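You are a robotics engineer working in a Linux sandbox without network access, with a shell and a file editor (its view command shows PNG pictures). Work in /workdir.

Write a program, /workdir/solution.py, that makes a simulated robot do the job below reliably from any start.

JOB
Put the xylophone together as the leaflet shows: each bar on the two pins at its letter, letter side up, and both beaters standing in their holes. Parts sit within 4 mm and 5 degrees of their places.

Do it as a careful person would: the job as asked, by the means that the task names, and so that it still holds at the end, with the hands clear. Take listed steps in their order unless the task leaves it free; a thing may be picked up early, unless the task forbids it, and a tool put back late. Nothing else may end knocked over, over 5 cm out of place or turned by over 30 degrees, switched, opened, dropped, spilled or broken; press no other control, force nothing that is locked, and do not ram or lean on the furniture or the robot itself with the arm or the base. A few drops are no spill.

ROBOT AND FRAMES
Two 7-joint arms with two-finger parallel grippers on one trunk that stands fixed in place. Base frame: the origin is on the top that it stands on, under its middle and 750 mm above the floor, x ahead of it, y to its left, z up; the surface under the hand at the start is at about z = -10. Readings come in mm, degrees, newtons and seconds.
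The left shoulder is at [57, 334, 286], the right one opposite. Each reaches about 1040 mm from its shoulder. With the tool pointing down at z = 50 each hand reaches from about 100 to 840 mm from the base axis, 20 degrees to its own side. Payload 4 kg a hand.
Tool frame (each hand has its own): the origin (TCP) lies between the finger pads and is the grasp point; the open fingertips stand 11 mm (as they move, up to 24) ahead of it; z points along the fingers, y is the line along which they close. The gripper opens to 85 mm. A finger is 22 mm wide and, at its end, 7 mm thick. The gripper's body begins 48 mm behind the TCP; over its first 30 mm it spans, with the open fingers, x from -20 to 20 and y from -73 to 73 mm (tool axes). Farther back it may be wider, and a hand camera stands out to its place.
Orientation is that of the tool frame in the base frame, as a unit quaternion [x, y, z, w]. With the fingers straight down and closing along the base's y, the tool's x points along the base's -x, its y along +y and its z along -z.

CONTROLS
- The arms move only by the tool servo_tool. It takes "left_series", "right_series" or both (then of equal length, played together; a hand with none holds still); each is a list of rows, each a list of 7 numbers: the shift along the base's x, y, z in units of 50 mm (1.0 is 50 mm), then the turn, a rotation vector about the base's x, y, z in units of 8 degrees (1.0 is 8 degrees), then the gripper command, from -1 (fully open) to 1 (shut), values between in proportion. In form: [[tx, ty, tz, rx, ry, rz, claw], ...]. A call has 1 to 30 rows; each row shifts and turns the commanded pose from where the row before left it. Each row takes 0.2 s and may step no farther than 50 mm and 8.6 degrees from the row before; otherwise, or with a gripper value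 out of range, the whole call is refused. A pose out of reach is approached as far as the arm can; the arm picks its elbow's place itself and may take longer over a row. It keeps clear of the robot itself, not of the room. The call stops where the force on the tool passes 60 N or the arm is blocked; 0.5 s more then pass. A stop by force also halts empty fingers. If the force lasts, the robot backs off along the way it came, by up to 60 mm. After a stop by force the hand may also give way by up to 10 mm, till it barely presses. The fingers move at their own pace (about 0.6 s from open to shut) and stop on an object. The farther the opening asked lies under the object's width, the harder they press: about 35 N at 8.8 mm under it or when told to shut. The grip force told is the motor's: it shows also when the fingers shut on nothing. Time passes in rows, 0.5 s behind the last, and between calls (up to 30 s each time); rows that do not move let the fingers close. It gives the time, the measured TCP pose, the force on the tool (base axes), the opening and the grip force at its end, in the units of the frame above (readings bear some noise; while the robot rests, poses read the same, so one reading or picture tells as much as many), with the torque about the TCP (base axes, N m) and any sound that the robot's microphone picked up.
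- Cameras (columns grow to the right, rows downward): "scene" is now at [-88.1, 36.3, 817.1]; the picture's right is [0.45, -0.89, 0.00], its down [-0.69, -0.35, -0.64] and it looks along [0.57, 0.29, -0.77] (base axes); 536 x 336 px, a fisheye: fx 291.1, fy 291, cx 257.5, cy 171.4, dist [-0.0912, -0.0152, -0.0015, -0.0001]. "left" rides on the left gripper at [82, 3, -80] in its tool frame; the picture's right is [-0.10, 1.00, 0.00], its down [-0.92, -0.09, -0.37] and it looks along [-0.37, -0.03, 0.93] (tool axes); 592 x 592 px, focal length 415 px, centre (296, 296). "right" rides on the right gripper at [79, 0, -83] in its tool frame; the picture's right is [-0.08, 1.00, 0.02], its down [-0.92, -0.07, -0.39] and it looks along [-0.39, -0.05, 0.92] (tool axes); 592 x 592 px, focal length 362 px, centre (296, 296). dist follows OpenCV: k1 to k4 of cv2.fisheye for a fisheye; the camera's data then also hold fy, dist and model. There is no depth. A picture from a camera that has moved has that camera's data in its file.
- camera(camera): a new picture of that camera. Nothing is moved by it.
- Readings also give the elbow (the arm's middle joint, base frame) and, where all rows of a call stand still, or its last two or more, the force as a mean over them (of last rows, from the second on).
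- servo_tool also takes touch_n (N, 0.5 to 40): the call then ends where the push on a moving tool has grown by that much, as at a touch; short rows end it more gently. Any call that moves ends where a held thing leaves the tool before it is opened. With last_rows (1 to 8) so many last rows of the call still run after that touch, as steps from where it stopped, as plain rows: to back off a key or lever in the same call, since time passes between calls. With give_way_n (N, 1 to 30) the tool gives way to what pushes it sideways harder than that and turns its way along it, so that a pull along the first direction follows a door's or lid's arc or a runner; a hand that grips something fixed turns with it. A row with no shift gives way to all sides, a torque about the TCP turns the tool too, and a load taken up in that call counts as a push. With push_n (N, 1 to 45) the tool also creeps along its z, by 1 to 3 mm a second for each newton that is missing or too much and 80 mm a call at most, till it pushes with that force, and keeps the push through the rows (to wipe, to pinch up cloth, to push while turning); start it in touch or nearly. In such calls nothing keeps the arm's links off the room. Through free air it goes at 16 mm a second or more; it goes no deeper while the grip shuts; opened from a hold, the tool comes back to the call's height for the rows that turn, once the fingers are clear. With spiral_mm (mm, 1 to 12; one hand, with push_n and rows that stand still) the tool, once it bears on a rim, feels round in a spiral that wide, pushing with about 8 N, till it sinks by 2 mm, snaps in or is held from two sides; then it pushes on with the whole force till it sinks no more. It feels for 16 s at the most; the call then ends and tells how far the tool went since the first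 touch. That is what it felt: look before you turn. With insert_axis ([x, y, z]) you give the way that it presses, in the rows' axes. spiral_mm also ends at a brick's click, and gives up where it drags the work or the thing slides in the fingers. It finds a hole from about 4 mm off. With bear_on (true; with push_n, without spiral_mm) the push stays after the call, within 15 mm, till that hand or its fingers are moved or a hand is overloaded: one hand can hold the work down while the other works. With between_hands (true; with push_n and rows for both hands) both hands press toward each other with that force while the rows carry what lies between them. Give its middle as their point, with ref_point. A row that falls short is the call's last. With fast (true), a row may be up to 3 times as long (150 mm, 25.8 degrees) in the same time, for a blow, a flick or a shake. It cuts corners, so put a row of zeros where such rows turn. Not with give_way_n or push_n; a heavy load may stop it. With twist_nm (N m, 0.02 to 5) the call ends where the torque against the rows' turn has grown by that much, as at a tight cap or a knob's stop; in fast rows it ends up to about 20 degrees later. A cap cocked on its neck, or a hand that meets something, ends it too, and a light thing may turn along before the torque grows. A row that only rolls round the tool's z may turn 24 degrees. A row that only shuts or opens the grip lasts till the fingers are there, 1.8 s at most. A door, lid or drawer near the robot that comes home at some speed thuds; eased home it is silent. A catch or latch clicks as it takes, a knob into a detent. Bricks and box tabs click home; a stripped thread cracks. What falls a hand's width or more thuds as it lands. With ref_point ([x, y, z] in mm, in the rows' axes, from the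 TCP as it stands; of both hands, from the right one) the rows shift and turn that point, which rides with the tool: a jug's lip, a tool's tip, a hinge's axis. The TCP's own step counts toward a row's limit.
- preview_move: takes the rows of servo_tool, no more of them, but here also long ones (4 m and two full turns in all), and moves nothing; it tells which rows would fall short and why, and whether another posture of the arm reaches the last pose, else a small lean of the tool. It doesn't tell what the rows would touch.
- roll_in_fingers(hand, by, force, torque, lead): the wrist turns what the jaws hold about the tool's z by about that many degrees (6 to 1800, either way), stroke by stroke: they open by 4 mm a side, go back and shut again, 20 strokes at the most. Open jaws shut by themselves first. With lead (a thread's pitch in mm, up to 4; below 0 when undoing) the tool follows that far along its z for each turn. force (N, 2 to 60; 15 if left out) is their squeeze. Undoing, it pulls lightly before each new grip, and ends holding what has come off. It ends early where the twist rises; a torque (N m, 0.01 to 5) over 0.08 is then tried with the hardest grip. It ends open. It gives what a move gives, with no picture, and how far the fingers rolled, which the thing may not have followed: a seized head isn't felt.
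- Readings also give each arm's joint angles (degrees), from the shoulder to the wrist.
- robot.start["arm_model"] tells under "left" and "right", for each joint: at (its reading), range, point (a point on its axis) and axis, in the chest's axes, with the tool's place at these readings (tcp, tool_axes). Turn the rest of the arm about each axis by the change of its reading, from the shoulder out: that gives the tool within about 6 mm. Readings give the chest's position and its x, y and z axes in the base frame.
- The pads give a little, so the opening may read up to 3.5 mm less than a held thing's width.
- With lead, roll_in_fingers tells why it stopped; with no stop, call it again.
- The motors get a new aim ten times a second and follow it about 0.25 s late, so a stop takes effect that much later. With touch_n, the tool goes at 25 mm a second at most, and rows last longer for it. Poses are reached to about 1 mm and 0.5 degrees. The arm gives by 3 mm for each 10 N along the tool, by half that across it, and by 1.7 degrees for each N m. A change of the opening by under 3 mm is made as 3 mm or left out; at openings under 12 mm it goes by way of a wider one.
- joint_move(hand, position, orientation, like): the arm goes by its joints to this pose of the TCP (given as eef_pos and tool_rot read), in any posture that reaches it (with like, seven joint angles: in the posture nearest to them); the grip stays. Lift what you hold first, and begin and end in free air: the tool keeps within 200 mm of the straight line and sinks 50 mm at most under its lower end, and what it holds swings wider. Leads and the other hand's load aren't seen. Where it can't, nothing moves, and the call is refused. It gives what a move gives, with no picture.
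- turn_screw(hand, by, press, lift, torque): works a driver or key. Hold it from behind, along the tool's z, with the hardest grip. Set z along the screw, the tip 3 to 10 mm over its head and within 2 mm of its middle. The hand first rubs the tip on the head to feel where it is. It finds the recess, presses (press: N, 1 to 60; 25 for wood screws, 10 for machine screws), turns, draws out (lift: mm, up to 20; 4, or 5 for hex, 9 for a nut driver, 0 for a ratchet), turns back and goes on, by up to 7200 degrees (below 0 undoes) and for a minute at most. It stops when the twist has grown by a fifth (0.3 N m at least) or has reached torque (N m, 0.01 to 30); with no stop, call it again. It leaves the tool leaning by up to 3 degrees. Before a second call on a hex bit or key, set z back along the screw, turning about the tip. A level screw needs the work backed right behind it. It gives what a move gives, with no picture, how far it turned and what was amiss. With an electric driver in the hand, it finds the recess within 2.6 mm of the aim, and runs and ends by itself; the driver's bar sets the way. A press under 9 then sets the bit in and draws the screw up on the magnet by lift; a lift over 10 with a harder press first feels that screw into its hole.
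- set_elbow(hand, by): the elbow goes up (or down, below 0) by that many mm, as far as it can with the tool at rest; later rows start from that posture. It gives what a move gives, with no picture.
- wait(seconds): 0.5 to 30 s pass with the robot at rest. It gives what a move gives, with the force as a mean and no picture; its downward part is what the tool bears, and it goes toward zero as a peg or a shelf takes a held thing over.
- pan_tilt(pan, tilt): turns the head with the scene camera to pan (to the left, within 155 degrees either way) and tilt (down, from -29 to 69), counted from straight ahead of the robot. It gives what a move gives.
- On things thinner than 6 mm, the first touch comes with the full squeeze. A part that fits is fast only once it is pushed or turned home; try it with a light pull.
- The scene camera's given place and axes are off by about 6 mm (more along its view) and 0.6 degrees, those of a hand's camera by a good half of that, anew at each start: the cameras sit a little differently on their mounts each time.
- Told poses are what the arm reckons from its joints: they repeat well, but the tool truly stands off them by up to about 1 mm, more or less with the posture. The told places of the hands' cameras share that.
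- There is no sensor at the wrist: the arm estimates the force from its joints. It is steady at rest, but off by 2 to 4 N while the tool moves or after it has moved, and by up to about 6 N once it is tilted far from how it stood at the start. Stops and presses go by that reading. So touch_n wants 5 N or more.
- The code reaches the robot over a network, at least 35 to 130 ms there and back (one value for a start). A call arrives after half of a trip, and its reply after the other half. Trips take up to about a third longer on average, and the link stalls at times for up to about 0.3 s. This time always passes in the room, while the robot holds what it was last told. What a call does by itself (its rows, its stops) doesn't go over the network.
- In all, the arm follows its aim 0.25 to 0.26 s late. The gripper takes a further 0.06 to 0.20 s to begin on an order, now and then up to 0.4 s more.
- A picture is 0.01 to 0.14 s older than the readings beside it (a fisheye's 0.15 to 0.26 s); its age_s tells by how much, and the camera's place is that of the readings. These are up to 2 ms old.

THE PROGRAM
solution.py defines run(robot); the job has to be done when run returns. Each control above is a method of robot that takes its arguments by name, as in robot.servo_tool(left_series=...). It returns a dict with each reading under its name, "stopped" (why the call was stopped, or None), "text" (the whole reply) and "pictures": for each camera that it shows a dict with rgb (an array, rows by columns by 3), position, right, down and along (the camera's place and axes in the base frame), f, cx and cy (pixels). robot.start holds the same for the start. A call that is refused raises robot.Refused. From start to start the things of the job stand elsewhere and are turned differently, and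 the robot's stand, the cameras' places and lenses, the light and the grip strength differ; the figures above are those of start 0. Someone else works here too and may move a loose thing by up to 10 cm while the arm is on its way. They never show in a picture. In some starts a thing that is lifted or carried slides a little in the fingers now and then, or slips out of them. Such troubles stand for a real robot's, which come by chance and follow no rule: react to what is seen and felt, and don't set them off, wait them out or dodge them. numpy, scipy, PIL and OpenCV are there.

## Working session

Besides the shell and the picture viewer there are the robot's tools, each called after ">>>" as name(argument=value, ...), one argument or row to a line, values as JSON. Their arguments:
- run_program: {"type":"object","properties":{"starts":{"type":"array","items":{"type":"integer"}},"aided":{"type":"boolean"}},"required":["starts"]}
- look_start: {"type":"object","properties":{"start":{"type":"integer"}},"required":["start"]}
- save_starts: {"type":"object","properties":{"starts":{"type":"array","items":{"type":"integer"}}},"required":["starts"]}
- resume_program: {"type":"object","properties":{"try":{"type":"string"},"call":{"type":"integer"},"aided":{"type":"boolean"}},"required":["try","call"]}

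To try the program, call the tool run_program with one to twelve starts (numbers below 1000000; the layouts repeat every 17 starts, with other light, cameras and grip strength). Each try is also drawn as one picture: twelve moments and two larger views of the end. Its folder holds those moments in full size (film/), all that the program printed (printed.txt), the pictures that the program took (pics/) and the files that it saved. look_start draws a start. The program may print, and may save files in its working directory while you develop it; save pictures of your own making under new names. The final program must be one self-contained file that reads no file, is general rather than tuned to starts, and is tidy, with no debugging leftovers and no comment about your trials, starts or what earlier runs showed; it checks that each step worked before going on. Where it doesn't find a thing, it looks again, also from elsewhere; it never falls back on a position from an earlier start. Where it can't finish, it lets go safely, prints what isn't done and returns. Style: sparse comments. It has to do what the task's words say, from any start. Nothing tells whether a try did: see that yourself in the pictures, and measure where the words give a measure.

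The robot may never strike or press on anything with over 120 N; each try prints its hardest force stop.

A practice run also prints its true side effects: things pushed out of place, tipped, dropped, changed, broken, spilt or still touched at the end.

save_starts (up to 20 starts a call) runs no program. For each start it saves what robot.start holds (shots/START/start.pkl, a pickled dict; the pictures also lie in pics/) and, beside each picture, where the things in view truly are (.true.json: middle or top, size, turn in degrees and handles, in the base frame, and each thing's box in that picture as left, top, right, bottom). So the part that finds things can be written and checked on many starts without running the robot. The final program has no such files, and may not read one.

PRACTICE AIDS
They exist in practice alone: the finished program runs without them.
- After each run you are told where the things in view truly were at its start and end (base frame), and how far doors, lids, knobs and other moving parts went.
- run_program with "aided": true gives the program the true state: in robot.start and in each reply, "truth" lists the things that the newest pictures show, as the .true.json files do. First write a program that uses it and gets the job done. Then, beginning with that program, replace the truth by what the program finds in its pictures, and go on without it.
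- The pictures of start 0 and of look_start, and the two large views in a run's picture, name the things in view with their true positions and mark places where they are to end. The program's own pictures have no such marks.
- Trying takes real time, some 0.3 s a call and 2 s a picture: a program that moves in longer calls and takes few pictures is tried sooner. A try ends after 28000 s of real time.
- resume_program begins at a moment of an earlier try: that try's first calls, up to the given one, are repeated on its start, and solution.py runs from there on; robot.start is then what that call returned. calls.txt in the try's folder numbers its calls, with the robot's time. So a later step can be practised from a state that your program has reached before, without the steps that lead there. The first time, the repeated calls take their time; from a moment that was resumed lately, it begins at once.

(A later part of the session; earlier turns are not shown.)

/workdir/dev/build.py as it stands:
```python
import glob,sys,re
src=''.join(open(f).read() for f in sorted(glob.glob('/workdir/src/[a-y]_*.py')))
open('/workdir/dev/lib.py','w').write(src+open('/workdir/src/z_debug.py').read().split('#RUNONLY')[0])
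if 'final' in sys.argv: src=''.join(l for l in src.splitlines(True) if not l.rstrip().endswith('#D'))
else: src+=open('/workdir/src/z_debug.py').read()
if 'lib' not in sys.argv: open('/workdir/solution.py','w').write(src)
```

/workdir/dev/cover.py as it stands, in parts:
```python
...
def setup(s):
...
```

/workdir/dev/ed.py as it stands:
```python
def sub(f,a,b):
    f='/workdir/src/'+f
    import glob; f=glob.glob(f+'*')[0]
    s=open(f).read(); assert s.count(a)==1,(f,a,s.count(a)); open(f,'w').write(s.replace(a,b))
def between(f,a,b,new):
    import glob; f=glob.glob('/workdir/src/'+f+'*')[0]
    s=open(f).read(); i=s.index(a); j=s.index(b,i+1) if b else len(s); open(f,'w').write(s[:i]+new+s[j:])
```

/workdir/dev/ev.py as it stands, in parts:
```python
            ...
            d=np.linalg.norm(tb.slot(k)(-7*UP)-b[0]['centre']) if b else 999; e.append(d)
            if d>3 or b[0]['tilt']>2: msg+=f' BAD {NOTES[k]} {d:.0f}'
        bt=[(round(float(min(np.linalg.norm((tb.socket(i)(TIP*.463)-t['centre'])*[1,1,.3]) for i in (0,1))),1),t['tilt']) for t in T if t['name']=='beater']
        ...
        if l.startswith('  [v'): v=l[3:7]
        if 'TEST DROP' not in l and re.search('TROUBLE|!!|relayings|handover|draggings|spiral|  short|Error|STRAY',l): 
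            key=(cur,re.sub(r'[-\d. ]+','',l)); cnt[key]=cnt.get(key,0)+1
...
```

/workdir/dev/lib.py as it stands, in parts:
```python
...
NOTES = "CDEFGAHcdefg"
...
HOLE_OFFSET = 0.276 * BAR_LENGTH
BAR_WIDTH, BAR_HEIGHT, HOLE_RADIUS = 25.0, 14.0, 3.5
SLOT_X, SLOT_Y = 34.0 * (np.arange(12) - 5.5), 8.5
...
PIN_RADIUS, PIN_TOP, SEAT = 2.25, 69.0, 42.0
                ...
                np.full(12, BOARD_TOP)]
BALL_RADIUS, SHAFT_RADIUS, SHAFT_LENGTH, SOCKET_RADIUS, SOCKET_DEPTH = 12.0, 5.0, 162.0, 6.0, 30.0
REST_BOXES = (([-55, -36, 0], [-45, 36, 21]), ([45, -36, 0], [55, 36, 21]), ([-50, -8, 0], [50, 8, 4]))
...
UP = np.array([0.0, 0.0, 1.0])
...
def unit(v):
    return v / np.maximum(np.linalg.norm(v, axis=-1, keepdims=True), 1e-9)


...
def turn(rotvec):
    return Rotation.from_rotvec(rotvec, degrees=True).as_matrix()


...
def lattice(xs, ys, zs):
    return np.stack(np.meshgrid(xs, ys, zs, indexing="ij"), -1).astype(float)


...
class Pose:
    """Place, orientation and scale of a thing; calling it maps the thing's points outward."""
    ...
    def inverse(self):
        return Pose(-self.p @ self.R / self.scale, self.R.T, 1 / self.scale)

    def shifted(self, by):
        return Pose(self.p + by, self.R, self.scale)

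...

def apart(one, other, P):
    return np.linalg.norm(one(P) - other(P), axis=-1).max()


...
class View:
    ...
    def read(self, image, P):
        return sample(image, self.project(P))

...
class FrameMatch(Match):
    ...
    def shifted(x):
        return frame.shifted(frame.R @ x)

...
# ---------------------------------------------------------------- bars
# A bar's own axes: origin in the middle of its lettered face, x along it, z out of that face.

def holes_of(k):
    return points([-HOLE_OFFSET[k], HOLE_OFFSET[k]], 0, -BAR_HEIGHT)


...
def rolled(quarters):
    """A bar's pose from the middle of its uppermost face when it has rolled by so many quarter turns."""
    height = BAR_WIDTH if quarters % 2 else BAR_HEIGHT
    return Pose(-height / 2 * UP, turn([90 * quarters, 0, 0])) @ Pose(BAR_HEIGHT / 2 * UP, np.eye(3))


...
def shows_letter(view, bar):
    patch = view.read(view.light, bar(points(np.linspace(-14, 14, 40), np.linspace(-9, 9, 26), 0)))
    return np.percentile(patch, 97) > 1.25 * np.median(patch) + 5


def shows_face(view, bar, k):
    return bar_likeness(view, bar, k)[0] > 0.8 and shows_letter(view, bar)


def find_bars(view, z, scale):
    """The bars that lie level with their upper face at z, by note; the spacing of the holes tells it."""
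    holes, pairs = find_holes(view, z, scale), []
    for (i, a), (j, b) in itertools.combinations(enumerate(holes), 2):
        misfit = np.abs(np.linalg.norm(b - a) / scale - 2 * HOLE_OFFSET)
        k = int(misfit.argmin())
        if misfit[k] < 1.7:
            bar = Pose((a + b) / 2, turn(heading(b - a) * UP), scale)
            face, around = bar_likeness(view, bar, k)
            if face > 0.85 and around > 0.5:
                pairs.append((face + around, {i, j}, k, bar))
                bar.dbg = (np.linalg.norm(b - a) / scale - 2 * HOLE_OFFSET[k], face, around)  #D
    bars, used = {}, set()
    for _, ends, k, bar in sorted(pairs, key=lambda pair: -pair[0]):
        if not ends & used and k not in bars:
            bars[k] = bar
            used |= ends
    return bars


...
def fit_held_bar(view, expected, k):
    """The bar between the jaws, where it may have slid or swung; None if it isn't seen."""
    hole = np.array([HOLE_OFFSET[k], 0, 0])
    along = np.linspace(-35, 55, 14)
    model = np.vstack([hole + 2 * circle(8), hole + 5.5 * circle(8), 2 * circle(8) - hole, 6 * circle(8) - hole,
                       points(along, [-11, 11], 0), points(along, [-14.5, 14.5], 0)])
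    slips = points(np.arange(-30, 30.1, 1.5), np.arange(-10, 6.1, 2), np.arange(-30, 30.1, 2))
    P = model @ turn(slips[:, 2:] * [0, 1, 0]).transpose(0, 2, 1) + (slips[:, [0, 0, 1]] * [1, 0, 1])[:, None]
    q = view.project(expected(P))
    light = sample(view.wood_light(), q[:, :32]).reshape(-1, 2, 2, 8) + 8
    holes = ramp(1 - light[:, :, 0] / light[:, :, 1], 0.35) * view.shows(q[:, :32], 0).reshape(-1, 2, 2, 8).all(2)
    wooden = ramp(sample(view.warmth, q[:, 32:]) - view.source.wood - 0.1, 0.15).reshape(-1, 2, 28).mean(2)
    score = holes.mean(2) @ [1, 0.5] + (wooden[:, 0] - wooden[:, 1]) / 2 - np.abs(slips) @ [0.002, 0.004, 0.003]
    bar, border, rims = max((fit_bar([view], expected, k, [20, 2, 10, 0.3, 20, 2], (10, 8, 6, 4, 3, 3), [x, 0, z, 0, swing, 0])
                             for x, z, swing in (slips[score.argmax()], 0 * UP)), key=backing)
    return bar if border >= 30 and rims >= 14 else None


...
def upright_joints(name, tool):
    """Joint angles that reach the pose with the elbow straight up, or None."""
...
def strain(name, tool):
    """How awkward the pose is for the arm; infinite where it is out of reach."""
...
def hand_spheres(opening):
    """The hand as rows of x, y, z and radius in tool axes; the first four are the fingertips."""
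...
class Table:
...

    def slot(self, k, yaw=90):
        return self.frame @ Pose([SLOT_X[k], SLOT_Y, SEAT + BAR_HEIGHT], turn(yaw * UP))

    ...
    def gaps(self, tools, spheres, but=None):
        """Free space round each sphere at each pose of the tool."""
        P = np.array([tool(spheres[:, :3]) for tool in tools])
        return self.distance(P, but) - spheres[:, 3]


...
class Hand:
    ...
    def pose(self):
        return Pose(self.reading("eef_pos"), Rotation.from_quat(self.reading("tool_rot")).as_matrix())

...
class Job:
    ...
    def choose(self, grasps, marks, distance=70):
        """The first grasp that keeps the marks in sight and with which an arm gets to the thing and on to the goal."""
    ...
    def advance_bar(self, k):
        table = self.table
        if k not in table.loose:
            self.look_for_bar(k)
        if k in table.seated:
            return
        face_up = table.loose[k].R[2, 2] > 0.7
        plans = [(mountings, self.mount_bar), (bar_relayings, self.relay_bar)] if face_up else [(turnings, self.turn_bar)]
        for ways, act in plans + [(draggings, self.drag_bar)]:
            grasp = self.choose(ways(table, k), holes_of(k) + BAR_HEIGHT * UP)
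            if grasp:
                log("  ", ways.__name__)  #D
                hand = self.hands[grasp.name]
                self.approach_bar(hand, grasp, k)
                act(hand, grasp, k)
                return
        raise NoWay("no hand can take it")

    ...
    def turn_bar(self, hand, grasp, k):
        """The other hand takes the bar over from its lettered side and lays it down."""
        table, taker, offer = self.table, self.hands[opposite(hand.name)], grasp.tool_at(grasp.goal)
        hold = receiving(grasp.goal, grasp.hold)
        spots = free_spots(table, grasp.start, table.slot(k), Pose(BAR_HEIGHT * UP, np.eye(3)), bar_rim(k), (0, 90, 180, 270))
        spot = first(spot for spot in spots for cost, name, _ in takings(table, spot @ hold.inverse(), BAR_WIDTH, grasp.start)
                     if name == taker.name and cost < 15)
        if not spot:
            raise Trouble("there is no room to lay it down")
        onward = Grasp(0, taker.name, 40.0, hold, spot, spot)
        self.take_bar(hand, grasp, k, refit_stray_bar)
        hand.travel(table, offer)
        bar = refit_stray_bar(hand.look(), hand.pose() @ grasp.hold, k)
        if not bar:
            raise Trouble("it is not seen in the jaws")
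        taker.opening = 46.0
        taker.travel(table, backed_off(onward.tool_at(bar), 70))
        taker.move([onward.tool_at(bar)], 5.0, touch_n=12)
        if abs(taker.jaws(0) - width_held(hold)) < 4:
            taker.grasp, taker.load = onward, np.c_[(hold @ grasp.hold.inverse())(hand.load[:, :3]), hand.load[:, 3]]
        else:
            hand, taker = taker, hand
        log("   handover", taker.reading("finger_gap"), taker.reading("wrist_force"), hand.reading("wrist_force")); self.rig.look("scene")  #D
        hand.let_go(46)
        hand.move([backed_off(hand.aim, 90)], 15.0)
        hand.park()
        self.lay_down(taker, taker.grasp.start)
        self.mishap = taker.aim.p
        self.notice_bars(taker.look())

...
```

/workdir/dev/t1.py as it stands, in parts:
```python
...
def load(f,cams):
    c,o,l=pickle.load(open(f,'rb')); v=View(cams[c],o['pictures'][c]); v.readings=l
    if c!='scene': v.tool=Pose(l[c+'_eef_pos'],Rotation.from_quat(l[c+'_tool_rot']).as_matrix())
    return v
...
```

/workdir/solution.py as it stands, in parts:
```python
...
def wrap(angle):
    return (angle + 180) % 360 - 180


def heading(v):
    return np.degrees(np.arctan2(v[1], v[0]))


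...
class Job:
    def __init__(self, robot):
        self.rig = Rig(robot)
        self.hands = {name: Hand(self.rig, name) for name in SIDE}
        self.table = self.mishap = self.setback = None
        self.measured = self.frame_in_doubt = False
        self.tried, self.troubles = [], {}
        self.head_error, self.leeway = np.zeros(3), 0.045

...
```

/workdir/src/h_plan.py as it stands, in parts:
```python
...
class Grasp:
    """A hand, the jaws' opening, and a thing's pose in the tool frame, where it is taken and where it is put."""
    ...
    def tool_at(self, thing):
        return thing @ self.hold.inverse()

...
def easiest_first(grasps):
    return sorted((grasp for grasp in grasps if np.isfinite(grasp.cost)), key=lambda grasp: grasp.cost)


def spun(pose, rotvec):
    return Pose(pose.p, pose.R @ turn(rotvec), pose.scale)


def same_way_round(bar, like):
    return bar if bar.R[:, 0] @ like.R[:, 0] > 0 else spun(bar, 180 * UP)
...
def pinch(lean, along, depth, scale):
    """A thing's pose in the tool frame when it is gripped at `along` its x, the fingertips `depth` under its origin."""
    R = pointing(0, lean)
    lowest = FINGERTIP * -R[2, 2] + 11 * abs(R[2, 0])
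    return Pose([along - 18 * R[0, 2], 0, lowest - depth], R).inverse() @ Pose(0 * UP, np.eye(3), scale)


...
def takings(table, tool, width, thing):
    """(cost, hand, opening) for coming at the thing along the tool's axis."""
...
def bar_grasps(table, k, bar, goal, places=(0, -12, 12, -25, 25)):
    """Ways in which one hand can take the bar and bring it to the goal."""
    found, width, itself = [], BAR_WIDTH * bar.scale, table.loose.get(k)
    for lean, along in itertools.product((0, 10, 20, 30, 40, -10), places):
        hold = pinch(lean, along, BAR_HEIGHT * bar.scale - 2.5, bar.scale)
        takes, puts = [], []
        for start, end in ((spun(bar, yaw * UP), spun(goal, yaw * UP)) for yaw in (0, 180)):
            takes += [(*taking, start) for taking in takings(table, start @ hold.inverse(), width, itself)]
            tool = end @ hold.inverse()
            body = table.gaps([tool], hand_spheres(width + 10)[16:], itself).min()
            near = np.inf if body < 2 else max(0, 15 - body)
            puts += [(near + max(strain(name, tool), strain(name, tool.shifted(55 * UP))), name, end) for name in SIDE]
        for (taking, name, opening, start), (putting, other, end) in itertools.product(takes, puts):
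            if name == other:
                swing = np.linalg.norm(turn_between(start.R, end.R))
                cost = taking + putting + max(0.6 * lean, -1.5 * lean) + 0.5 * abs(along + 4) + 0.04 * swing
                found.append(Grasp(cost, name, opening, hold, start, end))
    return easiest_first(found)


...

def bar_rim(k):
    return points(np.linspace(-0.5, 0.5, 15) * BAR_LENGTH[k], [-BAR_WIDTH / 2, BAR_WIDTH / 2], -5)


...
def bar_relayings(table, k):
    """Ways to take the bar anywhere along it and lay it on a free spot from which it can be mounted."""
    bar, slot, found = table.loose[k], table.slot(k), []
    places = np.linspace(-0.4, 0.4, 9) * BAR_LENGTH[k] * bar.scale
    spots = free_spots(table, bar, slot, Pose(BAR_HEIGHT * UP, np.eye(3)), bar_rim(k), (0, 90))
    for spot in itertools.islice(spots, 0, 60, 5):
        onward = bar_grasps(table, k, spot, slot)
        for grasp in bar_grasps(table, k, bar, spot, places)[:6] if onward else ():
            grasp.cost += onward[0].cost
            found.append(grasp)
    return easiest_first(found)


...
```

View /workdir/dev/m.png

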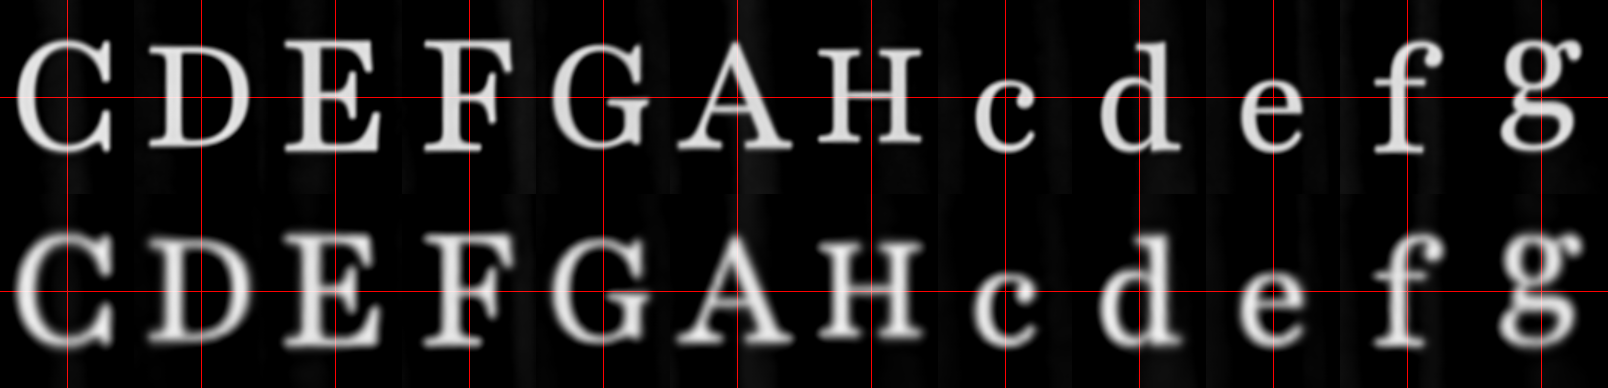

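```bash
cd /workdir && cat > dev/l2.py <<'E'
import sys,re; sys.path.insert(0,'dev')
from t1 import *
out=pickle.load(open('dev/letters.pk','rb'))
X=np.arange(16,-16.1,-.25); Y=np.arange(11,-11.1,-.25); G=lattice(X,Y,0)[:,:,0]
for k in range(12):
    O=[o for o in out if o[2]==k]; P=np.array([(o[-1]-np.median(o[-1]))/(o[-1].max()-np.median(o[-1])) for o in O])
    D=P-P[:,::-1,::-1]; M=cv2.GaussianBlur(D.mean(0),(0,0),3); i,j=np.unravel_index(M.argmax(),M.shape)
    d=D[:,i,j]
    W=np.clip(P-.3,0,None); c=(W[...,None]*G).sum((1,2))/W.sum((1,2))[:,None]; m=np.median(c,0)
    print(NOTES[k],len(O),'point',X[i],Y[j],'margin',np.sort(d)[:4],np.median(d).round(2),'| centroid',m[:2],c.std(0)[:2],'wrong',(c@m<0).sum())
    if k==6:
        near=np.array([o[-2]<260 for o in O]); print('  near',np.sort(c[near]@unit(m))); print('  far',np.sort(c[~near]@unit(m)))
        print('  cx',np.sort(c[near,0])); print('  cy',np.sort(c[near,1])); print('  pt',np.sort(d[near]))
E
python3 dev/l2.py; sed -n 175,215p src/d_bars.py; grep -n "same_way_round" src/*.py | cut -c1-150
```

```text
C 61 point -0.25 6.75 margin [0.72 0.75 0.78 0.79] 1.01 | centroid [-0.03  1.14] [0.33 0.2 ] wrong 0
D 63 point -0.25 4.0 margin [0.65 0.68 0.76 0.79] 0.97 | centroid [0.13 0.32] [0.28 0.21] wrong 5
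E 71 point 5.0 3.75 margin [0.72 0.73 0.74 0.75] 0.98 | centroid [-0.16  0.76] [0.25 0.23] wrong 0
F 70 point 6.75 3.0 margin [0.7  0.75 0.76 0.78] 0.97 | centroid [0.99 0.77] [0.32 0.17] wrong 0
G 73 point -1.75 -4.0 margin [0.45 0.54 0.6  0.67] 0.92 | centroid [-0.4   0.72] [0.23 0.24] wrong 0
A 81 point -6.75 -5.25 margin [0.77 0.78 0.79 0.8 ] 0.97 | centroid [-1.84 -0.35] [0.26 0.21] wrong 0
H 72 point 1.25 -3.25 margin [-0.07  0.01  0.02  0.05] 0.22 | centroid [0.15 0.13] [0.3  0.23] wrong 22
  near [-0.24 -0.12 -0.09 -0.08 -0.07 -0.05 -0.03 -0.    0.01  0.05  0.05  0.08  0.12  0.13  0.17  0.17  0.18  0.25  0.27  0.3   0.33  0.34  0.34  0.39  0.4   0.42  0.44  0.57  0.62  0.65  0.71  0.8   0.81]
  far [-0.26 -0.17 -0.16 -0.13 -0.11 -0.08 -0.08 -0.05 -0.05 -0.03 -0.02 -0.02 -0.01 -0.01  0.03  0.05  0.06  0.06  0.07  0.08  0.1   0.11  0.19  0.22  0.22  0.23  0.25  0.27  0.28  0.29  0.3   0.33  0.37
  0.37  0.38  0.4   0.44  0.54  0.54]
  cx [-0.52 -0.45 -0.31 -0.26 -0.17 -0.17 -0.16 -0.15 -0.14 -0.14 -0.12 -0.12 -0.    0.14  0.18  0.18  0.19  0.21  0.22  0.25  0.25  0.27  0.33  0.38  0.4   0.43  0.47  0.53  0.53  0.54  0.66  0.76  0.98]
  cy [-0.24 -0.15 -0.09 -0.09 -0.02 -0.02 -0.   -0.    0.01  0.01  0.03  0.06  0.07  0.09  0.1   0.11  0.15  0.19  0.21  0.21  0.21  0.25  0.28  0.31  0.33  0.36  0.37  0.37  0.44  0.58  0.6   0.63  0.74]
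  pt [0.01 0.05 0.08 0.11 0.13 0.16 0.17 0.18 0.18 0.2  0.2  0.21 0.22 0.22 0.23 0.26 0.26 0.26 0.3  0.3  0.32 0.32 0.32 0.33 0.34 0.35 0.37 0.49 0.52 0.52 0.59 0.62 0.65]
c 87 point -5.25 3.25 margin [0.47 0.74 0.75 0.75] 0.94 | centroid [-3.23  0.69] [0.27 0.22] wrong 0
d 79 point -7.0 -3.25 margin [0.69 0.74 0.76 0.78] 0.97 | centroid [-1.24 -0.46] [0.32 0.2 ] wrong 0
e 75 point -4.75 3.75 margin [0.5  0.62 0.69 0.74] 0.91 | centroid [-3.1   0.69] [0.27 0.18] wrong 0
f 71 point 2.5 1.5 margin [0.64 0.66 0.67 0.69] 0.88 | centroid [0.32 0.35] [0.28 0.23] wrong 2
g 90 point 5.5 -2.0 margin [0.55 0.64 0.68 0.68] 0.89 | centroid [0.63 0.43] [0.39 0.24] wrong 1

def spot_stray_bar(views, k, place, scale, known):
    """Rough pose of a bar that lies anyhow near a place on the table: it covers spare wood in all views."""
    def wood(P):
        pixels = [view.project(P) for view in views]
        return np.mean([sample(image, q) * view.shows(q) for view, image, q in zip(views, images, pixels)], 0) ** 2

    def cost(x):
        R = Rotation.from_euler("ZYX", x[3:].T, degrees=True).as_matrix()
        P = model @ R.transpose(0, 2, 1) + x[:3].T[:, None]
        return -(wood(place + P) * (P[..., 2] > 0)).mean(1)

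    images, model = [spare_wood(view, known) for view in views], scale * (bar_corners(k, -1.5, 14) + BAR_HEIGHT / 2 * UP)
    cells = points(np.arange(-180, 181, 4), np.arange(-180, 181, 4), np.arange(7, 85, 5))
    hits = cells[np.argsort(wood(place + cells))[-600:]]
    random = np.random.default_rng(0)
    a, b = random.choice(hits, (2, 300))
    guesses = np.c_[(a + b) / 2, heading((b - a).T), random.uniform(-10, 10, 300), random.uniform(-45, 135, 300)]
    best = differential_evolution(cost, [(-220, 220), (-220, 220), (5, 90), (-200, 200), (-40, 40), (-60, 150)], init=guesses,
                                  maxiter=150, tol=1e-3, seed=0, polish=False, vectorized=True, updating="deferred")
    log("   stray", best.x, -best.fun)  #D
    middle = Pose(place + best.x[:3], Rotation.from_euler("ZYX", best.x[3:], degrees=True).as_matrix(), scale)
    return middle @ Pose(BAR_HEIGHT / 2 * UP, np.eye(3)) if -best.fun > 0.3 else None


def fit_stray_bar(views, rough, k):
    """The exact pose of a bar that lies anyhow, lettered face and all; None if the views don't bear it out."""
    roll = heading(rough.R[2, [2, 1]]) / 90
    guesses = [rough @ Pose(-7 * UP, turn([90 * quarters, 0, 0])) @ Pose(7 * UP, np.eye(3)) for quarters in (0, -roll, 1 - roll)]
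    bar, border, rims = max((fit_bar(views, guess, k, [5, 5, 5, 15, 5, 5], (8, 6, 4, 3, 2, 2)) for guess in guesses), key=backing)
    facing = [unit(view.camera.p - bar.p) @ bar.R[:, 2] for view in views]
    best = np.abs(facing).argmax()
    bar = bar if facing[best] > 0 else bar @ rolled(2)
    bar = bar if shows_letter(views[best], bar) else bar @ rolled(2)
    return bar if border + rims >= 80 * len(views) else None


def refit_stray_bar(view, expected, k):
    bar, border, rims = fit_bar([view], expected, k, [3, 3, 3, 0.5, 0.5, 0.5], (12, 8, 5, 3))
    return bar if border + rims >= 35 else None

src/h_plan.py:24:def same_way_round(bar, like):
src/i_job.py:221:        if bar and apart(same_way_round(bar, table.slot(k)), table.slot(k), holes_of(k)) < 4:
src/i_job.py:244:        bar = table.loose[k] = same_way_round(bar @ rolled(2) if flat and not shows_letter(view, bar) else bar, grasp.start)
src/i_job.py:332:            grasp.goal = same_way_round(self.slot_in_view(view, bar, k), bar)
```

```bash
cd /workdir && cp -r src dev/src_v3 && python3 - <<'E'
import sys; sys.path.insert(0,'dev')
from ed import *
sub('a_',"BALL_RADIUS, SHAFT_RADIUS, SHAFT_LENGTH","""INK = [(0, 6.8), (0, 4), (5, 3.8), (6.8, 3), (-1.8, -4), (-6.8, -5.2), (1.2, -3.2),
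       (-5.2, 3.2), (-7, -3.2), (-4.8, 3.8), (2.5, 1.5), (5.5, -2)]
BALL_RADIUS, SHAFT_RADIUS, SHAFT_LENGTH""")
sub('h_','''def spun(pose, rotvec):
    return Pose(pose.p, pose.R @ turn(rotvec), pose.scale)


''','')
sub('a_','''def apart(one, other, P):''','''def spun(pose, rotvec):
    return Pose(pose.p, pose.R @ turn(rotvec), pose.scale)


def apart(one, other, P):''')
sub('d_',"# A bar's own axes: origin in the middle of its lettered face, x along it, z out of that face.","# A bar's own axes: origin in the middle of its lettered face, x along it toward the letter's top, z out of that face.")
sub('d_','''def shows_face(view, bar, k):''','''def as_lettered(view, bar, k):
    """The bar's pose the right way round: then its letter covers the point INK[k], else it does not."""
    return max((bar, spun(bar, 180 * UP)), key=lambda pose: view.read(view.light, pose([*INK[k], 0])))


def shows_face(view, bar, k):''')
sub('d_',"""            bars[k] = bar
""","""            bars[k] = as_lettered(view, bar, k)
            bars[k].dbg = bar.dbg  #D
""")
sub('d_',"    bar = bar if shows_letter(views[best], bar) else bar @ rolled(2)","    bar = as_lettered(views[best], bar, k) if shows_letter(views[best], bar) else bar @ rolled(2)")
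sub('d_',"""    hole = np.array([HOLE_OFFSET[k], 0, 0])
    along = np.linspace(-35, 55, 14)
""","""    camera_side = -np.sign(expected.R[:, 0] @ view.camera.R[:, 1])
    hole, along = np.array([camera_side * HOLE_OFFSET[k], 0, 0]), camera_side * np.linspace(-35, 55, 14)
""")
between('h_',"    for lean, along in itertools.product((0, 10, 20, 30, 40, -10), places):","def bar_rim(k):",'''    for lean, along, yaw in itertools.product((0, 10, 20, 30, 40, -10), places, (0, 180)):
        hold = spun(pinch(lean, along, BAR_HEIGHT * bar.scale - 2.5, bar.scale), yaw * UP)
        put = goal @ hold.inverse()
        for taking, name, opening in takings(table, bar @ hold.inverse(), width, itself):
            body = table.gaps([put], hand_spheres(width + 10)[16:], itself).min()
            putting = np.inf if body < 2 else max(0, 15 - body) + max(strain(name, put), strain(name, put.shifted(55 * UP)))
            cost = taking + putting + max(0.6 * lean, -1.5 * lean) + 0.5 * abs(along + 4)
            found.append(Grasp(cost, name, opening, hold, bar, goal))
    return easiest_first(found)


def mountings(table, k):
    """Ways to mount the bar so that its letter reads like those on the frame."""
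    return bar_grasps(table, k, table.loose[k], table.slot(k))


def reversed_mountings(table, k):
    return bar_grasps(table, k, table.loose[k], spun(table.slot(k), 180 * UP))


''')
sub('h_',"bar_rim(k), (0, 90))\n","bar_rim(k), (0, 90, 180, 270))\n")
sub('h_',"itertools.islice(spots, 0, 60, 5)","itertools.islice(spots, 0, 120, 5)")
sub('i_',"""        plans = [(mountings, self.mount_bar), (bar_relayings, self.relay_bar)] if face_up else [(turnings, self.turn_bar)]
        for ways, act in plans + [(draggings, self.drag_bar)]:""","""        plans = [(mountings, self.mount_bar), (bar_relayings, self.relay_bar), (reversed_mountings, self.mount_bar)]
        for ways, act in (plans if face_up else [(turnings, self.turn_bar)]) + [(draggings, self.drag_bar)]:""")
sub('f_',"""    def slot(self, k, yaw=90):
        return self.frame @ Pose([SLOT_X[k], SLOT_Y, SEAT + BAR_HEIGHT], turn(yaw * UP))""","""    def slot(self, k):
        return self.frame @ Pose([SLOT_X[k], SLOT_Y, SEAT + BAR_HEIGHT], turn(90 * UP))""")
E
grep -n "slot(.*,.*)" src/*.py | grep -v "slot(k)\|slot(j)" ; grep -n "def bar_rim" src/h_plan.py; python3 dev/build.py lib; cat > dev/cover3.py <<'E'
import sys; sys.path.insert(0,'dev')
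from cover import *
for s in (0,1,2,3,21,5,6,24,8,9,10,28,12,81,14,15,16):
    job,t=setup(s); bars=dict(t.loose); row=[]
    for k in sorted(bars):
        t.seated=set(range(k)); t.loose={j:x for j,x in bars.items() if j>=k}; r=[]
        for ways in (mountings,reversed_mountings):
            job.tried=[]; r.append(job.choose(ways(t,k),holes_of(k)+BAR_HEIGHT*UP))
        c=[g.cost if g else 999 for g in r]
        txt=f"{NOTES[k]}{c[0]:.0f}"+(f"({c[1]:.0f})" if c[0]>c[1]+12 else '')
        if r[0]:
            g=r[0]; j=max(abs(upright_joints(g.name,g.tool_at(p))[6]) for p in (g.start,g.goal)); txt+='!'*int(j>170)
        elif r[1]:
            g=job.choose(bar_relayings(t,k),holes_of(k)+BAR_HEIGHT*UP); txt+=f"R{g.cost:.0f}" if g else 'R-'
        row.append(txt)
    print(s,' '.join(row),flush=True)
E
time python3 dev/cover3.py
```

```text
src/f_room.py:87:    def slot(self, k):
80:def bar_rim(k):
0 C999(58)R64 D29(17) E24 F14 G6 A2 c3 d2 e2 f3 g21
1 C34! D32! E7 F23 G6 A999 H2 c2 d2 e10 f14 g14
2 C24 D999 E999 F13 G2 A4 H18 c11 d16 e17 f2 g2
3 C2 D8 E2 F6 G17 A10 H3 c36(22) d46! e5 f2 g2
21 C999(23)R18 D23 E17 F2 G17 A23 H5 c2 d2 e5 f12 g15
5 C2 D34! E4 F3 G20 A17 H21 c27 d10 e19 f17 g29!
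6 C17 D29 E7 F37 G2 A58(44) H2 c2 d2 e17 f2 g29
24 C5 D9 E2 F2 G2 A22 H6 c25 d38! e2 g10
8 C49! D2 E5 F2 G4 A25 H26 c21 d7 e999(18)R32 f17 g17
9 C19 D32 E15 F6 G9 A2 H12 c28 d19 e17 f2 g2
10 C26 D999 E999(47)R37 F4 G2 A26 H2 c2 d12 e25 f3 g2
28 C2 D8 E5 F5 G2 A25 H8 c2 d15 e2 f17 g10
12 C7 D28 E2 F17 G4 A2 H2 c2 d2 f7 g31(17)
81 C5 D23 E999 F50! G999(47)R48 A4 H20 c3 d2 e2 f2 g2
14 C999(29)R33 D16 E3 F19 G4 A12 H2 c10 d10 e2 f5 g16
15 C30 D30 E33 F4 G33 A2 H2 c13 d42! e22 g8
16 C13 D9 E12 F2 G2 A17 H5 c2 d2 e31! f2 g13
real	1m44.333s
user	1m42.872s
sys	0m0.301s
```

```bash
cd /workdir && python3 - <<'E'
import sys; sys.path.insert(0,'dev')
from ed import *
sub('h_','''def reversed_mountings(table, k):
    return bar_grasps(table, k, table.loose[k], spun(table.slot(k), 180 * UP))''','''def mountings_either_way(table, k):
    return mountings(table, k) + bar_grasps(table, k, table.loose[k], spun(table.slot(k), 180 * UP))''')
sub('i_',"""        plans = [(mountings, self.mount_bar), (bar_relayings, self.relay_bar), (reversed_mountings, self.mount_bar)]
""","""        self.goes[k] += 1
        plans = [(mountings if self.goes[k] < 7 else mountings_either_way, self.mount_bar),
                 (bar_relayings, self.relay_bar), (mountings_either_way, self.mount_bar)]
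""")
sub('i_',"self.tried, self.troubles = [], {}","self.tried, self.goes, self.troubles = [], [0] * 12, {}")
s=open('dev/ev.py').read()
s=s.replace("""            if d>3 or b[0]['tilt']>2:""","""            if b and abs(wrap(b[0]['yaw']-heading(F.R[:,0])))>5: msg+=f' REV {NOTES[k]}'
            if d>3 or b[0]['tilt']>2:""").replace("relayings|","relayings|either|")
open('dev/ev.py','w').write(s)
E
python3 dev/build.py lib; python3 dev/build.py; grep -n "^NEARBASE\|^DROPS" solution.py
```

```text
2038:DROPS=0
2079:NEARBASE=0
```

>>> run_program(
  starts=[42,47,44],
  aided=true,
)

```text
start 42: the program ran to its end; ended at 812 s after 560 calls; force stops 0; side effects: none; picture: runs/044_start42/film.png
truly, at the start (base frame, mm): xylophone frame middle [249.0, 89.0, 33.0], turned 83.0 degrees; low c note bar middle [217.0, -430.0, 6.0], turned -69.0 degrees; low d note bar middle [440.0, 512.0, 6.0], turned -90.0 degrees; low e note bar middle [236.0, -344.0, 6.0], turned -90.0 degrees; low f note bar middle [244.0, -290.0, 6.0], turned -95.0 degrees; low g note bar middle [349.0, 459.0, 6.0], turned -103.0 degrees; low a note bar middle [289.0, 345.0, 6.0], turned -98.0 degrees; low h note bar middle [617.0, 287.0, 6.0], turned -128.0 degrees; high c note bar middle [201.0, 543.0, 6.0], turned -69.0 degrees; high d note bar middle [154.0, -183.0, 6.0], turned -87.0 degrees; high e note bar middle [272.0, 395.0, 6.0], turned -96.0 degrees; high f note bar middle [470.0, 389.0, 6.0], turned -178.0 degrees; high g note bar middle [264.0, -240.0, 6.0], turned 91.0 degrees; beater middle [411.0, -313.0, 18.0], turned 23.0 degrees; beater middle [454.0, -300.0, 18.0], turned 23.0 degrees; leaflet middle [556.0, 21.0, 123.0], turned -91.0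 degrees
truly, at the end (base frame, mm): xylophone frame middle [249.0, 89.0, 33.0], turned 83.0 degrees; low c note bar middle [217.0, -95.0, 48.0], turned 83.0 degrees; low d note bar middle [221.0, -61.0, 48.0], turned 83.0 degrees; low e note bar middle [225.0, -28.0, 48.0], turned 83.0 degrees; low f note bar middle [230.0, 6.0, 48.0], turned 83.0 degrees; low g note bar middle [234.0, 39.0, 48.0], turned 83.0 degrees; low a note bar middle [238.0, 73.0, 48.0], turned 82.0 degrees; low h note bar middle [243.0, 106.0, 48.0], turned 83.0 degrees; high c note bar middle [247.0, 139.0, 48.0], turned 83.0 degrees; high d note bar middle [251.0, 173.0, 48.0], turned 83.0 degrees; high e note bar middle [256.0, 207.0, 48.0], turned 83.0 degrees; high f note bar middle [260.0, 240.0, 48.0], turned 83.0 degrees; high g note bar middle [264.0, 274.0, 48.0], turned 83.0 degrees; beater middle [171.0, 289.0, 107.0], turned -30.0 degrees; beater middle [163.0, 231.0, 107.0], turned 153.0 degrees
Setback with bar G: stopped in row 5 (left hand): the held thing left the tool; the commanded pose is now the measured one.

start 47: the program ran to its end; ended at 719 s after 481 calls; force stops 0; side effects: none; picture: runs/044_start47/film.png
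truly, at the start (base frame, mm): xylophone frame middle [276.0, -140.0, 28.0], turned 84.0 degrees; low c note bar middle [512.0, 344.0, -2.0], turned -111.0 degrees; low d note bar middle [192.0, -566.0, -2.0], turned 87.0 degrees; low e note bar middle [228.0, -393.0, -2.0], turned 86.0 degrees; low f note bar middle [132.0, -443.0, -2.0], turned 84.0 degrees; low g note bar middle [122.0, -495.0, -2.0], turned -97.0 degrees; low a note bar middle [367.0, 297.0, -2.0], turned -80.0 degrees; low h note bar middle [273.0, 137.0, -2.0], turned -100.0 degrees; high c note bar middle [332.0, 183.0, -2.0], turned 83.0 degrees; high d note bar middle [159.0, -656.0, -2.0], turned 82.0 degrees; high e note bar middle [586.0, 112.0, -2.0], turned -147.0 degrees; high f note bar middle [461.0, 185.0, -2.0], turned 16.0 degrees; high g note bar middle [293.0, 234.0, -2.0], turned 85.0 degrees; beater middle [426.0, -504.0, 0.0], turned -155.0 degrees; beater middle [475.0, -501.0, 11.0], turned 9.0 degrees; leaflet middle [602.0, -187.0, 122.0], turned -94.0 degrees
truly, at the end (base frame, mm): xylophone frame middle [276.0, -140.0, 28.0], turned 84.0 degrees; low c note bar middle [247.0, -339.0, 43.0], turned 84.0 degrees; low d note bar middle [251.0, -301.0, 43.0], turned 84.0 degrees; low e note bar middle [254.0, -265.0, 43.0], turned 84.0 degrees; low f note bar middle [258.0, -229.0, 43.0], turned 84.0 degrees; low g note bar middle [261.0, -194.0, 43.0], turned 83.0 degrees; low a note bar middle [265.0, -157.0, 43.0], turned 84.0 degrees; low h note bar middle [269.0, -121.0, 43.0], turned 83.0 degrees; high c note bar middle [272.0, -85.0, 43.0], turned 84.0 degrees; high d note bar middle [276.0, -48.0, 43.0], turned 84.0 degrees; high e note bar middle [280.0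, -13.0, 43.0], turned 84.0 degrees; high f note bar middle [284.0, 24.0, 43.0], turned 85.0 degrees; high g note bar middle [288.0, 60.0, 43.0], turned 85.0 degrees; beater middle [182.0, 11.0, 107.0], turned -14.0 degrees; beater middle [187.0, 74.0, 107.0], turned 168.0 degrees

start 44: the program ran to its end; ended at 718 s after 517 calls; force stops 0; side effects: none; picture: runs/044_start44/film.png
truly, at the start (base frame, mm): xylophone frame middle [296.0, 142.0, 25.0], turned -86.0 degrees; low c note bar middle [119.0, 551.0, -2.0], turned -80.0 degrees; low d note bar middle [174.0, -397.0, -2.0], turned -88.0 degrees; low e note bar middle [187.0, 404.0, -2.0], turned 99.0 degrees; low f note bar middle [276.0, -128.0, -2.0], turned -80.0 degrees; low g note bar middle [284.0, -306.0, -2.0], turned 96.0 degrees; low a note bar middle [229.0, 505.0, -2.0], turned 90.0 degrees; low h note bar middle [382.0, 437.0, -2.0], turned -51.0 degrees; high c note bar middle [291.0, -180.0, -2.0], turned 98.0 degrees; high d note bar middle [106.0, -211.0, -2.0], turned 76.0 degrees; high e note bar middle [219.0, 458.0, -2.0], turned -84.0 degrees; high f note bar middle [527.0, 535.0, -2.0], turned 145.0 degrees; high g note bar middle [126.0, 643.0, -2.0], turned -99.0 degrees; beater middle [435.0, -193.0, 10.0], turned -12.0 degrees; beater middle [477.0, -206.0, 10.0], turned 168.0 degrees; leaflet middle [589.0, 164.0, 126.0], turned -92.0 degrees
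truly, at the end (base frame, mm): xylophone frame middle [296.0, 142.0, 25.0], turned -86.0 degrees; low c note bar middle [291.0, 322.0, 38.0], turned -86.0 degrees; low d note bar middle [293.0, 288.0, 38.0], turned -85.0 degrees; low e note bar middle [296.0, 257.0, 38.0], turned -86.0 degrees; low f note bar middle [300.0, 224.0, 38.0], turned -86.0 degrees; low g note bar middle [302.0, 191.0, 38.0], turned -86.0 degrees; low a note bar middle [304.0, 160.0, 38.0], turned -85.0 degrees; low h note bar middle [306.0, 127.0, 38.0], turned -86.0 degrees; high c note bar middle [308.0, 94.0, 38.0], turned -86.0 degrees; high d note bar middle [311.0, 62.0, 38.0], turned -86.0 degrees; high e note bar middle [313.0, 29.0, 38.0], turned -86.0 degrees; high f note bar middle [316.0, -1.0, 38.0], turned -86.0 degrees; high g note bar middle [318.0, -35.0, 38.0], turned -85.0 degrees; beater middle [404.0, 27.0, 96.0], turned -122.0 degrees; beater middle [407.0, -30.0, 96.0], turned 117.0 degrees
```

```bash
cd /workdir && python3 dev/ev.py 044 | cut -c1-150; grep -c preview runs/044_*/log.txt; grep -c unwind runs/044_*/log.txt
```

```text
044_start42 t=805]  frame moved 1.1 bars<=1.4 beaters [(1.5, 0), (1.9, 1)] nudges | 9 7 12> 12 6> 0 | 7 4 6> 1 | 2 0
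    BAR G v039 !! 246.80 stopped in row 5 (left hand): the held thing left the tool; the commanded pose is now the 
    BAR G v039 TROUBLE stopped in row 5 (left hand): the held thing left the tool; the commanded pose is now the me
    BAR G v047 STRAY (([351.65, 464.24, 2.08]), ([-11.08, 0.09, -1.13]))
    BAR e v073 bar_relayings
044_start44 t=712]  frame moved 0.9 bars<=2.6 beaters [(1.8, 0), (1.8, 0)] nudges | 15 15 0> 2 | 10 10 0> 10 0> 2 | 1 2
    BAR D v020 bar_relayings
    BAR E v030 bar_relayings
044_start47 t=713]  frame moved 0.7 bars<=1.6 beaters [(2.0, 1), (1.6, 0)] nudges | 1 | 4 | 3 2
    BAR E v025 draggings
    BAR G v037 bar_relayings
runs/044_start42/log.txt:0
runs/044_start44/log.txt:0
runs/044_start47/log.txt:4
runs/044_start42/log.txt:2
runs/044_start44/log.txt:0
runs/044_start47/log.txt:1
```

>>> run_program(
  starts=[102,89,48],
  aided=true,
)

```text
start 102: the program ran to its end; ended at 810 s after 555 calls; force stops 0; side effects: none; picture: runs/045_start102/film.png
truly, at the start (base frame, mm): xylophone frame middle [284.0, 165.0, 25.0], turned -84.0 degrees; low c note bar middle [161.0, 423.0, -3.0], turned 91.0 degrees; low d note bar middle [235.0, 586.0, -3.0], turned 98.0 degrees; low e note bar middle [257.0, -174.0, -3.0], turned -83.0 degrees; low f note bar middle [283.0, 676.0, -3.0], turned -84.0 degrees; low g note bar middle [231.0, -220.0, -3.0], turned 97.0 degrees; low a note bar middle [285.0, -123.0, -3.0], turned 94.0 degrees; high c note bar middle [401.0, -334.0, -3.0], turned 84.0 degrees; high d note bar middle [294.0, -267.0, -3.0], turned 90.0 degrees; high e note bar middle [336.0, 495.0, -3.0], turned -6.0 degrees; high f note bar middle [505.0, 496.0, -3.0], turned -170.0 degrees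; high g note bar middle [232.0, 473.0, -3.0], turned -98.0 degrees; beater middle [433.0, -164.0, 9.0], turned -7.0 degrees; beater middle [477.0, -174.0, 9.0], turned -7.0 degrees; leaflet middle [557.0, 178.0, 123.0], turned -90.0 degrees; beater rest middle [455.0, -169.0, 1.0], turned -97.0 degrees
truly, at the end (base frame, mm): xylophone frame middle [284.0, 165.0, 25.0], turned -84.0 degrees; low c note bar middle [274.0, 352.0, 39.0], turned -84.0 degrees; low d note bar middle [278.0, 319.0, 39.0], turned -84.0 degrees; low e note bar middle [282.0, 284.0, 39.0], turned -84.0 degrees; low f note bar middle [285.0, 251.0, 39.0], turned -84.0 degrees; low g note bar middle [289.0, 217.0, 39.0], turned -84.0 degrees; low a note bar middle [291.0, 184.0, 39.0], turned -84.0 degrees; low h note bar middle [294.0, 150.0, 39.0], turned 96.0 degrees; high c note bar middle [298.0, 115.0, 39.0], turned -84.0 degrees; high d note bar middle [301.0, 82.0, 39.0], turned -84.0 degrees; high e note bar middle [307.0, 48.0, 39.0], turned -84.0 degrees; high f note bar middle [308.0, 13.0, 39.0], turned -84.0 degrees; high g note bar middle [314.0, -20.0, 39.0], turned -85.0 degrees; beater middle [406.0, -12.0, 99.0], turned -75.0 degrees; beater middle [401.0, 46.0, 99.0], turned 119.0 degrees
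Setback with bar G: it is not between the jaws.

start 89: the program ran to its end; ended at 740 s after 522 calls; force stops 0; side effects: none; picture: runs/045_start89/film.png
truly, at the start (base frame, mm): xylophone frame middle [259.0, -175.0, 29.0], turned 89.0 degrees; low c note bar middle [212.0, 263.0, 2.0], turned -92.0 degrees; low d note bar middle [304.0, -563.0, 2.0], turned 105.0 degrees; low e note bar middle [262.0, 199.0, 2.0], turned 87.0 degrees; low f note bar middle [480.0, 290.0, 2.0], turned 68.0 degrees; low g note bar middle [147.0, -681.0, 2.0], turned -23.0 degrees; low a note bar middle [255.0, -439.0, 2.0], turned 92.0 degrees; low h note bar middle [312.0, -612.0, 2.0], turned 99.0 degrees; high c note bar middle [173.0, 139.0, 2.0], turned -73.0 degrees; high d note bar middle [393.0, 137.0, 2.0], turned 7.0 degrees; high e note bar middle [504.0, 104.0, 2.0], turned 50.0 degrees; high f note bar middle [285.0, 85.0, 2.0], turned -88.0 degrees; high g note bar middle [264.0, -492.0, 2.0], turned 94.0 degrees; beater middle [485.0, -539.0, 4.0], turned 17.0 degrees; beater middle [524.0, -518.0, 14.0], turned 33.0 degrees; beater rest middle [520.0, -497.0, 5.0], turned -57.0 degrees
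truly, at the end (base frame, mm): xylophone frame middle [259.0, -175.0, 29.0], turned 89.0 degrees; low c note bar middle [247.0, -359.0, 43.0], turned 89.0 degrees; low d note bar middle [248.0, -326.0, 43.0], turned 89.0 degrees; low e note bar middle [248.0, -292.0, 43.0], turned 89.0 degrees; low f note bar middle [249.0, -258.0, 43.0], turned 88.0 degrees; low g note bar middle [249.0, -223.0, 43.0], turned 89.0 degrees; low a note bar middle [250.0, -191.0, 43.0], turned 89.0 degrees; low h note bar middle [252.0, -157.0, 43.0], turned 90.0 degrees; high c note bar middle [251.0, -125.0, 43.0], turned 90.0 degrees; high d note bar middle [252.0, -91.0, 43.0], turned 88.0 degrees; high e note bar middle [254.0, -58.0, 43.0], turned 90.0 degrees; high f note bar middle [254.0, -25.0, 43.0], turned 90.0 degrees; high g note bar middle [254.0, 10.0, 43.0], turned 89.0 degrees; beater middle [161.0, -45.0, 102.0], turned 9.0 degrees; beater middle [162.0, 15.0, 102.0], turned -157.0 degrees
Setback with bar H: stopped in row 7 (right hand): the held thing left the tool; the commanded pose is now the measured one.

start 48: the program ran to its end; ended at 791 s after 557 calls; force stops 0; side effects: none; picture: runs/045_start48/film.png
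truly, at the start (base frame, mm): xylophone frame middle [253.0, -21.0, 28.0], turned 90.0 degrees; low c note bar middle [239.0, -395.0, 0.0], turned -92.0 degrees; low d note bar middle [311.0, 399.0, 0.0], turned -95.0 degrees; low e note bar middle [341.0, 462.0, 0.0], turned 91.0 degrees; low f note bar middle [249.0, -441.0, 0.0], turned 87.0 degrees; low g note bar middle [241.0, -343.0, 0.0], turned 87.0 degrees; low a note bar middle [289.0, 350.0, 0.0], turned 88.0 degrees; low h note bar middle [288.0, 293.0, 0.0], turned 85.0 degrees; high c note bar middle [298.0, 243.0, 0.0], turned -94.0 degrees; high d note bar middle [229.0, -289.0, 0.0], turned -100.0 degrees; high e note bar middle [460.0, 286.0, 0.0], turned -9.0 degrees; high f note bar middle [544.0, 256.0, 0.0], turned 11.0 degrees; high g note bar middle [235.0, -522.0, 0.0], turned -58.0 degrees; beater middle [430.0, -386.0, 13.0], turned -9.0 degrees; beater middle [474.0, -398.0, 13.0], turned -9.0 degrees; leaflet middle [555.0, -51.0, 116.0], turned -105.0 degrees
truly, at the end (base frame, mm): xylophone frame middle [253.0, -21.0, 28.0], turned 90.0 degrees; low c note bar middle [243.0, -212.0, 43.0], turned 90.0 degrees; low d note bar middle [243.0, -176.0, 43.0], turned 89.0 degrees; low e note bar middle [242.0, -142.0, 43.0], turned 90.0 degrees; low f note bar middle [242.0, -107.0, 43.0], turned 90.0 degrees; low g note bar middle [243.0, -73.0, 43.0], turned 91.0 degrees; low a note bar middle [243.0, -38.0, 43.0], turned 90.0 degrees; low h note bar middle [244.0, -2.0, 43.0], turned 90.0 degrees; high c note bar middle [243.0, 32.0, 43.0], turned 91.0 degrees; high d note bar middle [244.0, 67.0, 43.0], turned 90.0 degrees; high e note bar middle [244.0, 102.0, 43.0], turned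 90.0 degrees; high f note bar middle [245.0, 136.0, 43.0], turned 89.0 degrees; high g note bar middle [245.0, 170.0, 43.0], turned 90.0 degrees; beater middle [149.0, 173.0, 105.0], turned -22.0 degrees; beater middle [147.0, 112.0, 105.0], turned 153.0 degrees
Setback with bar f: it is not between the jaws.
```

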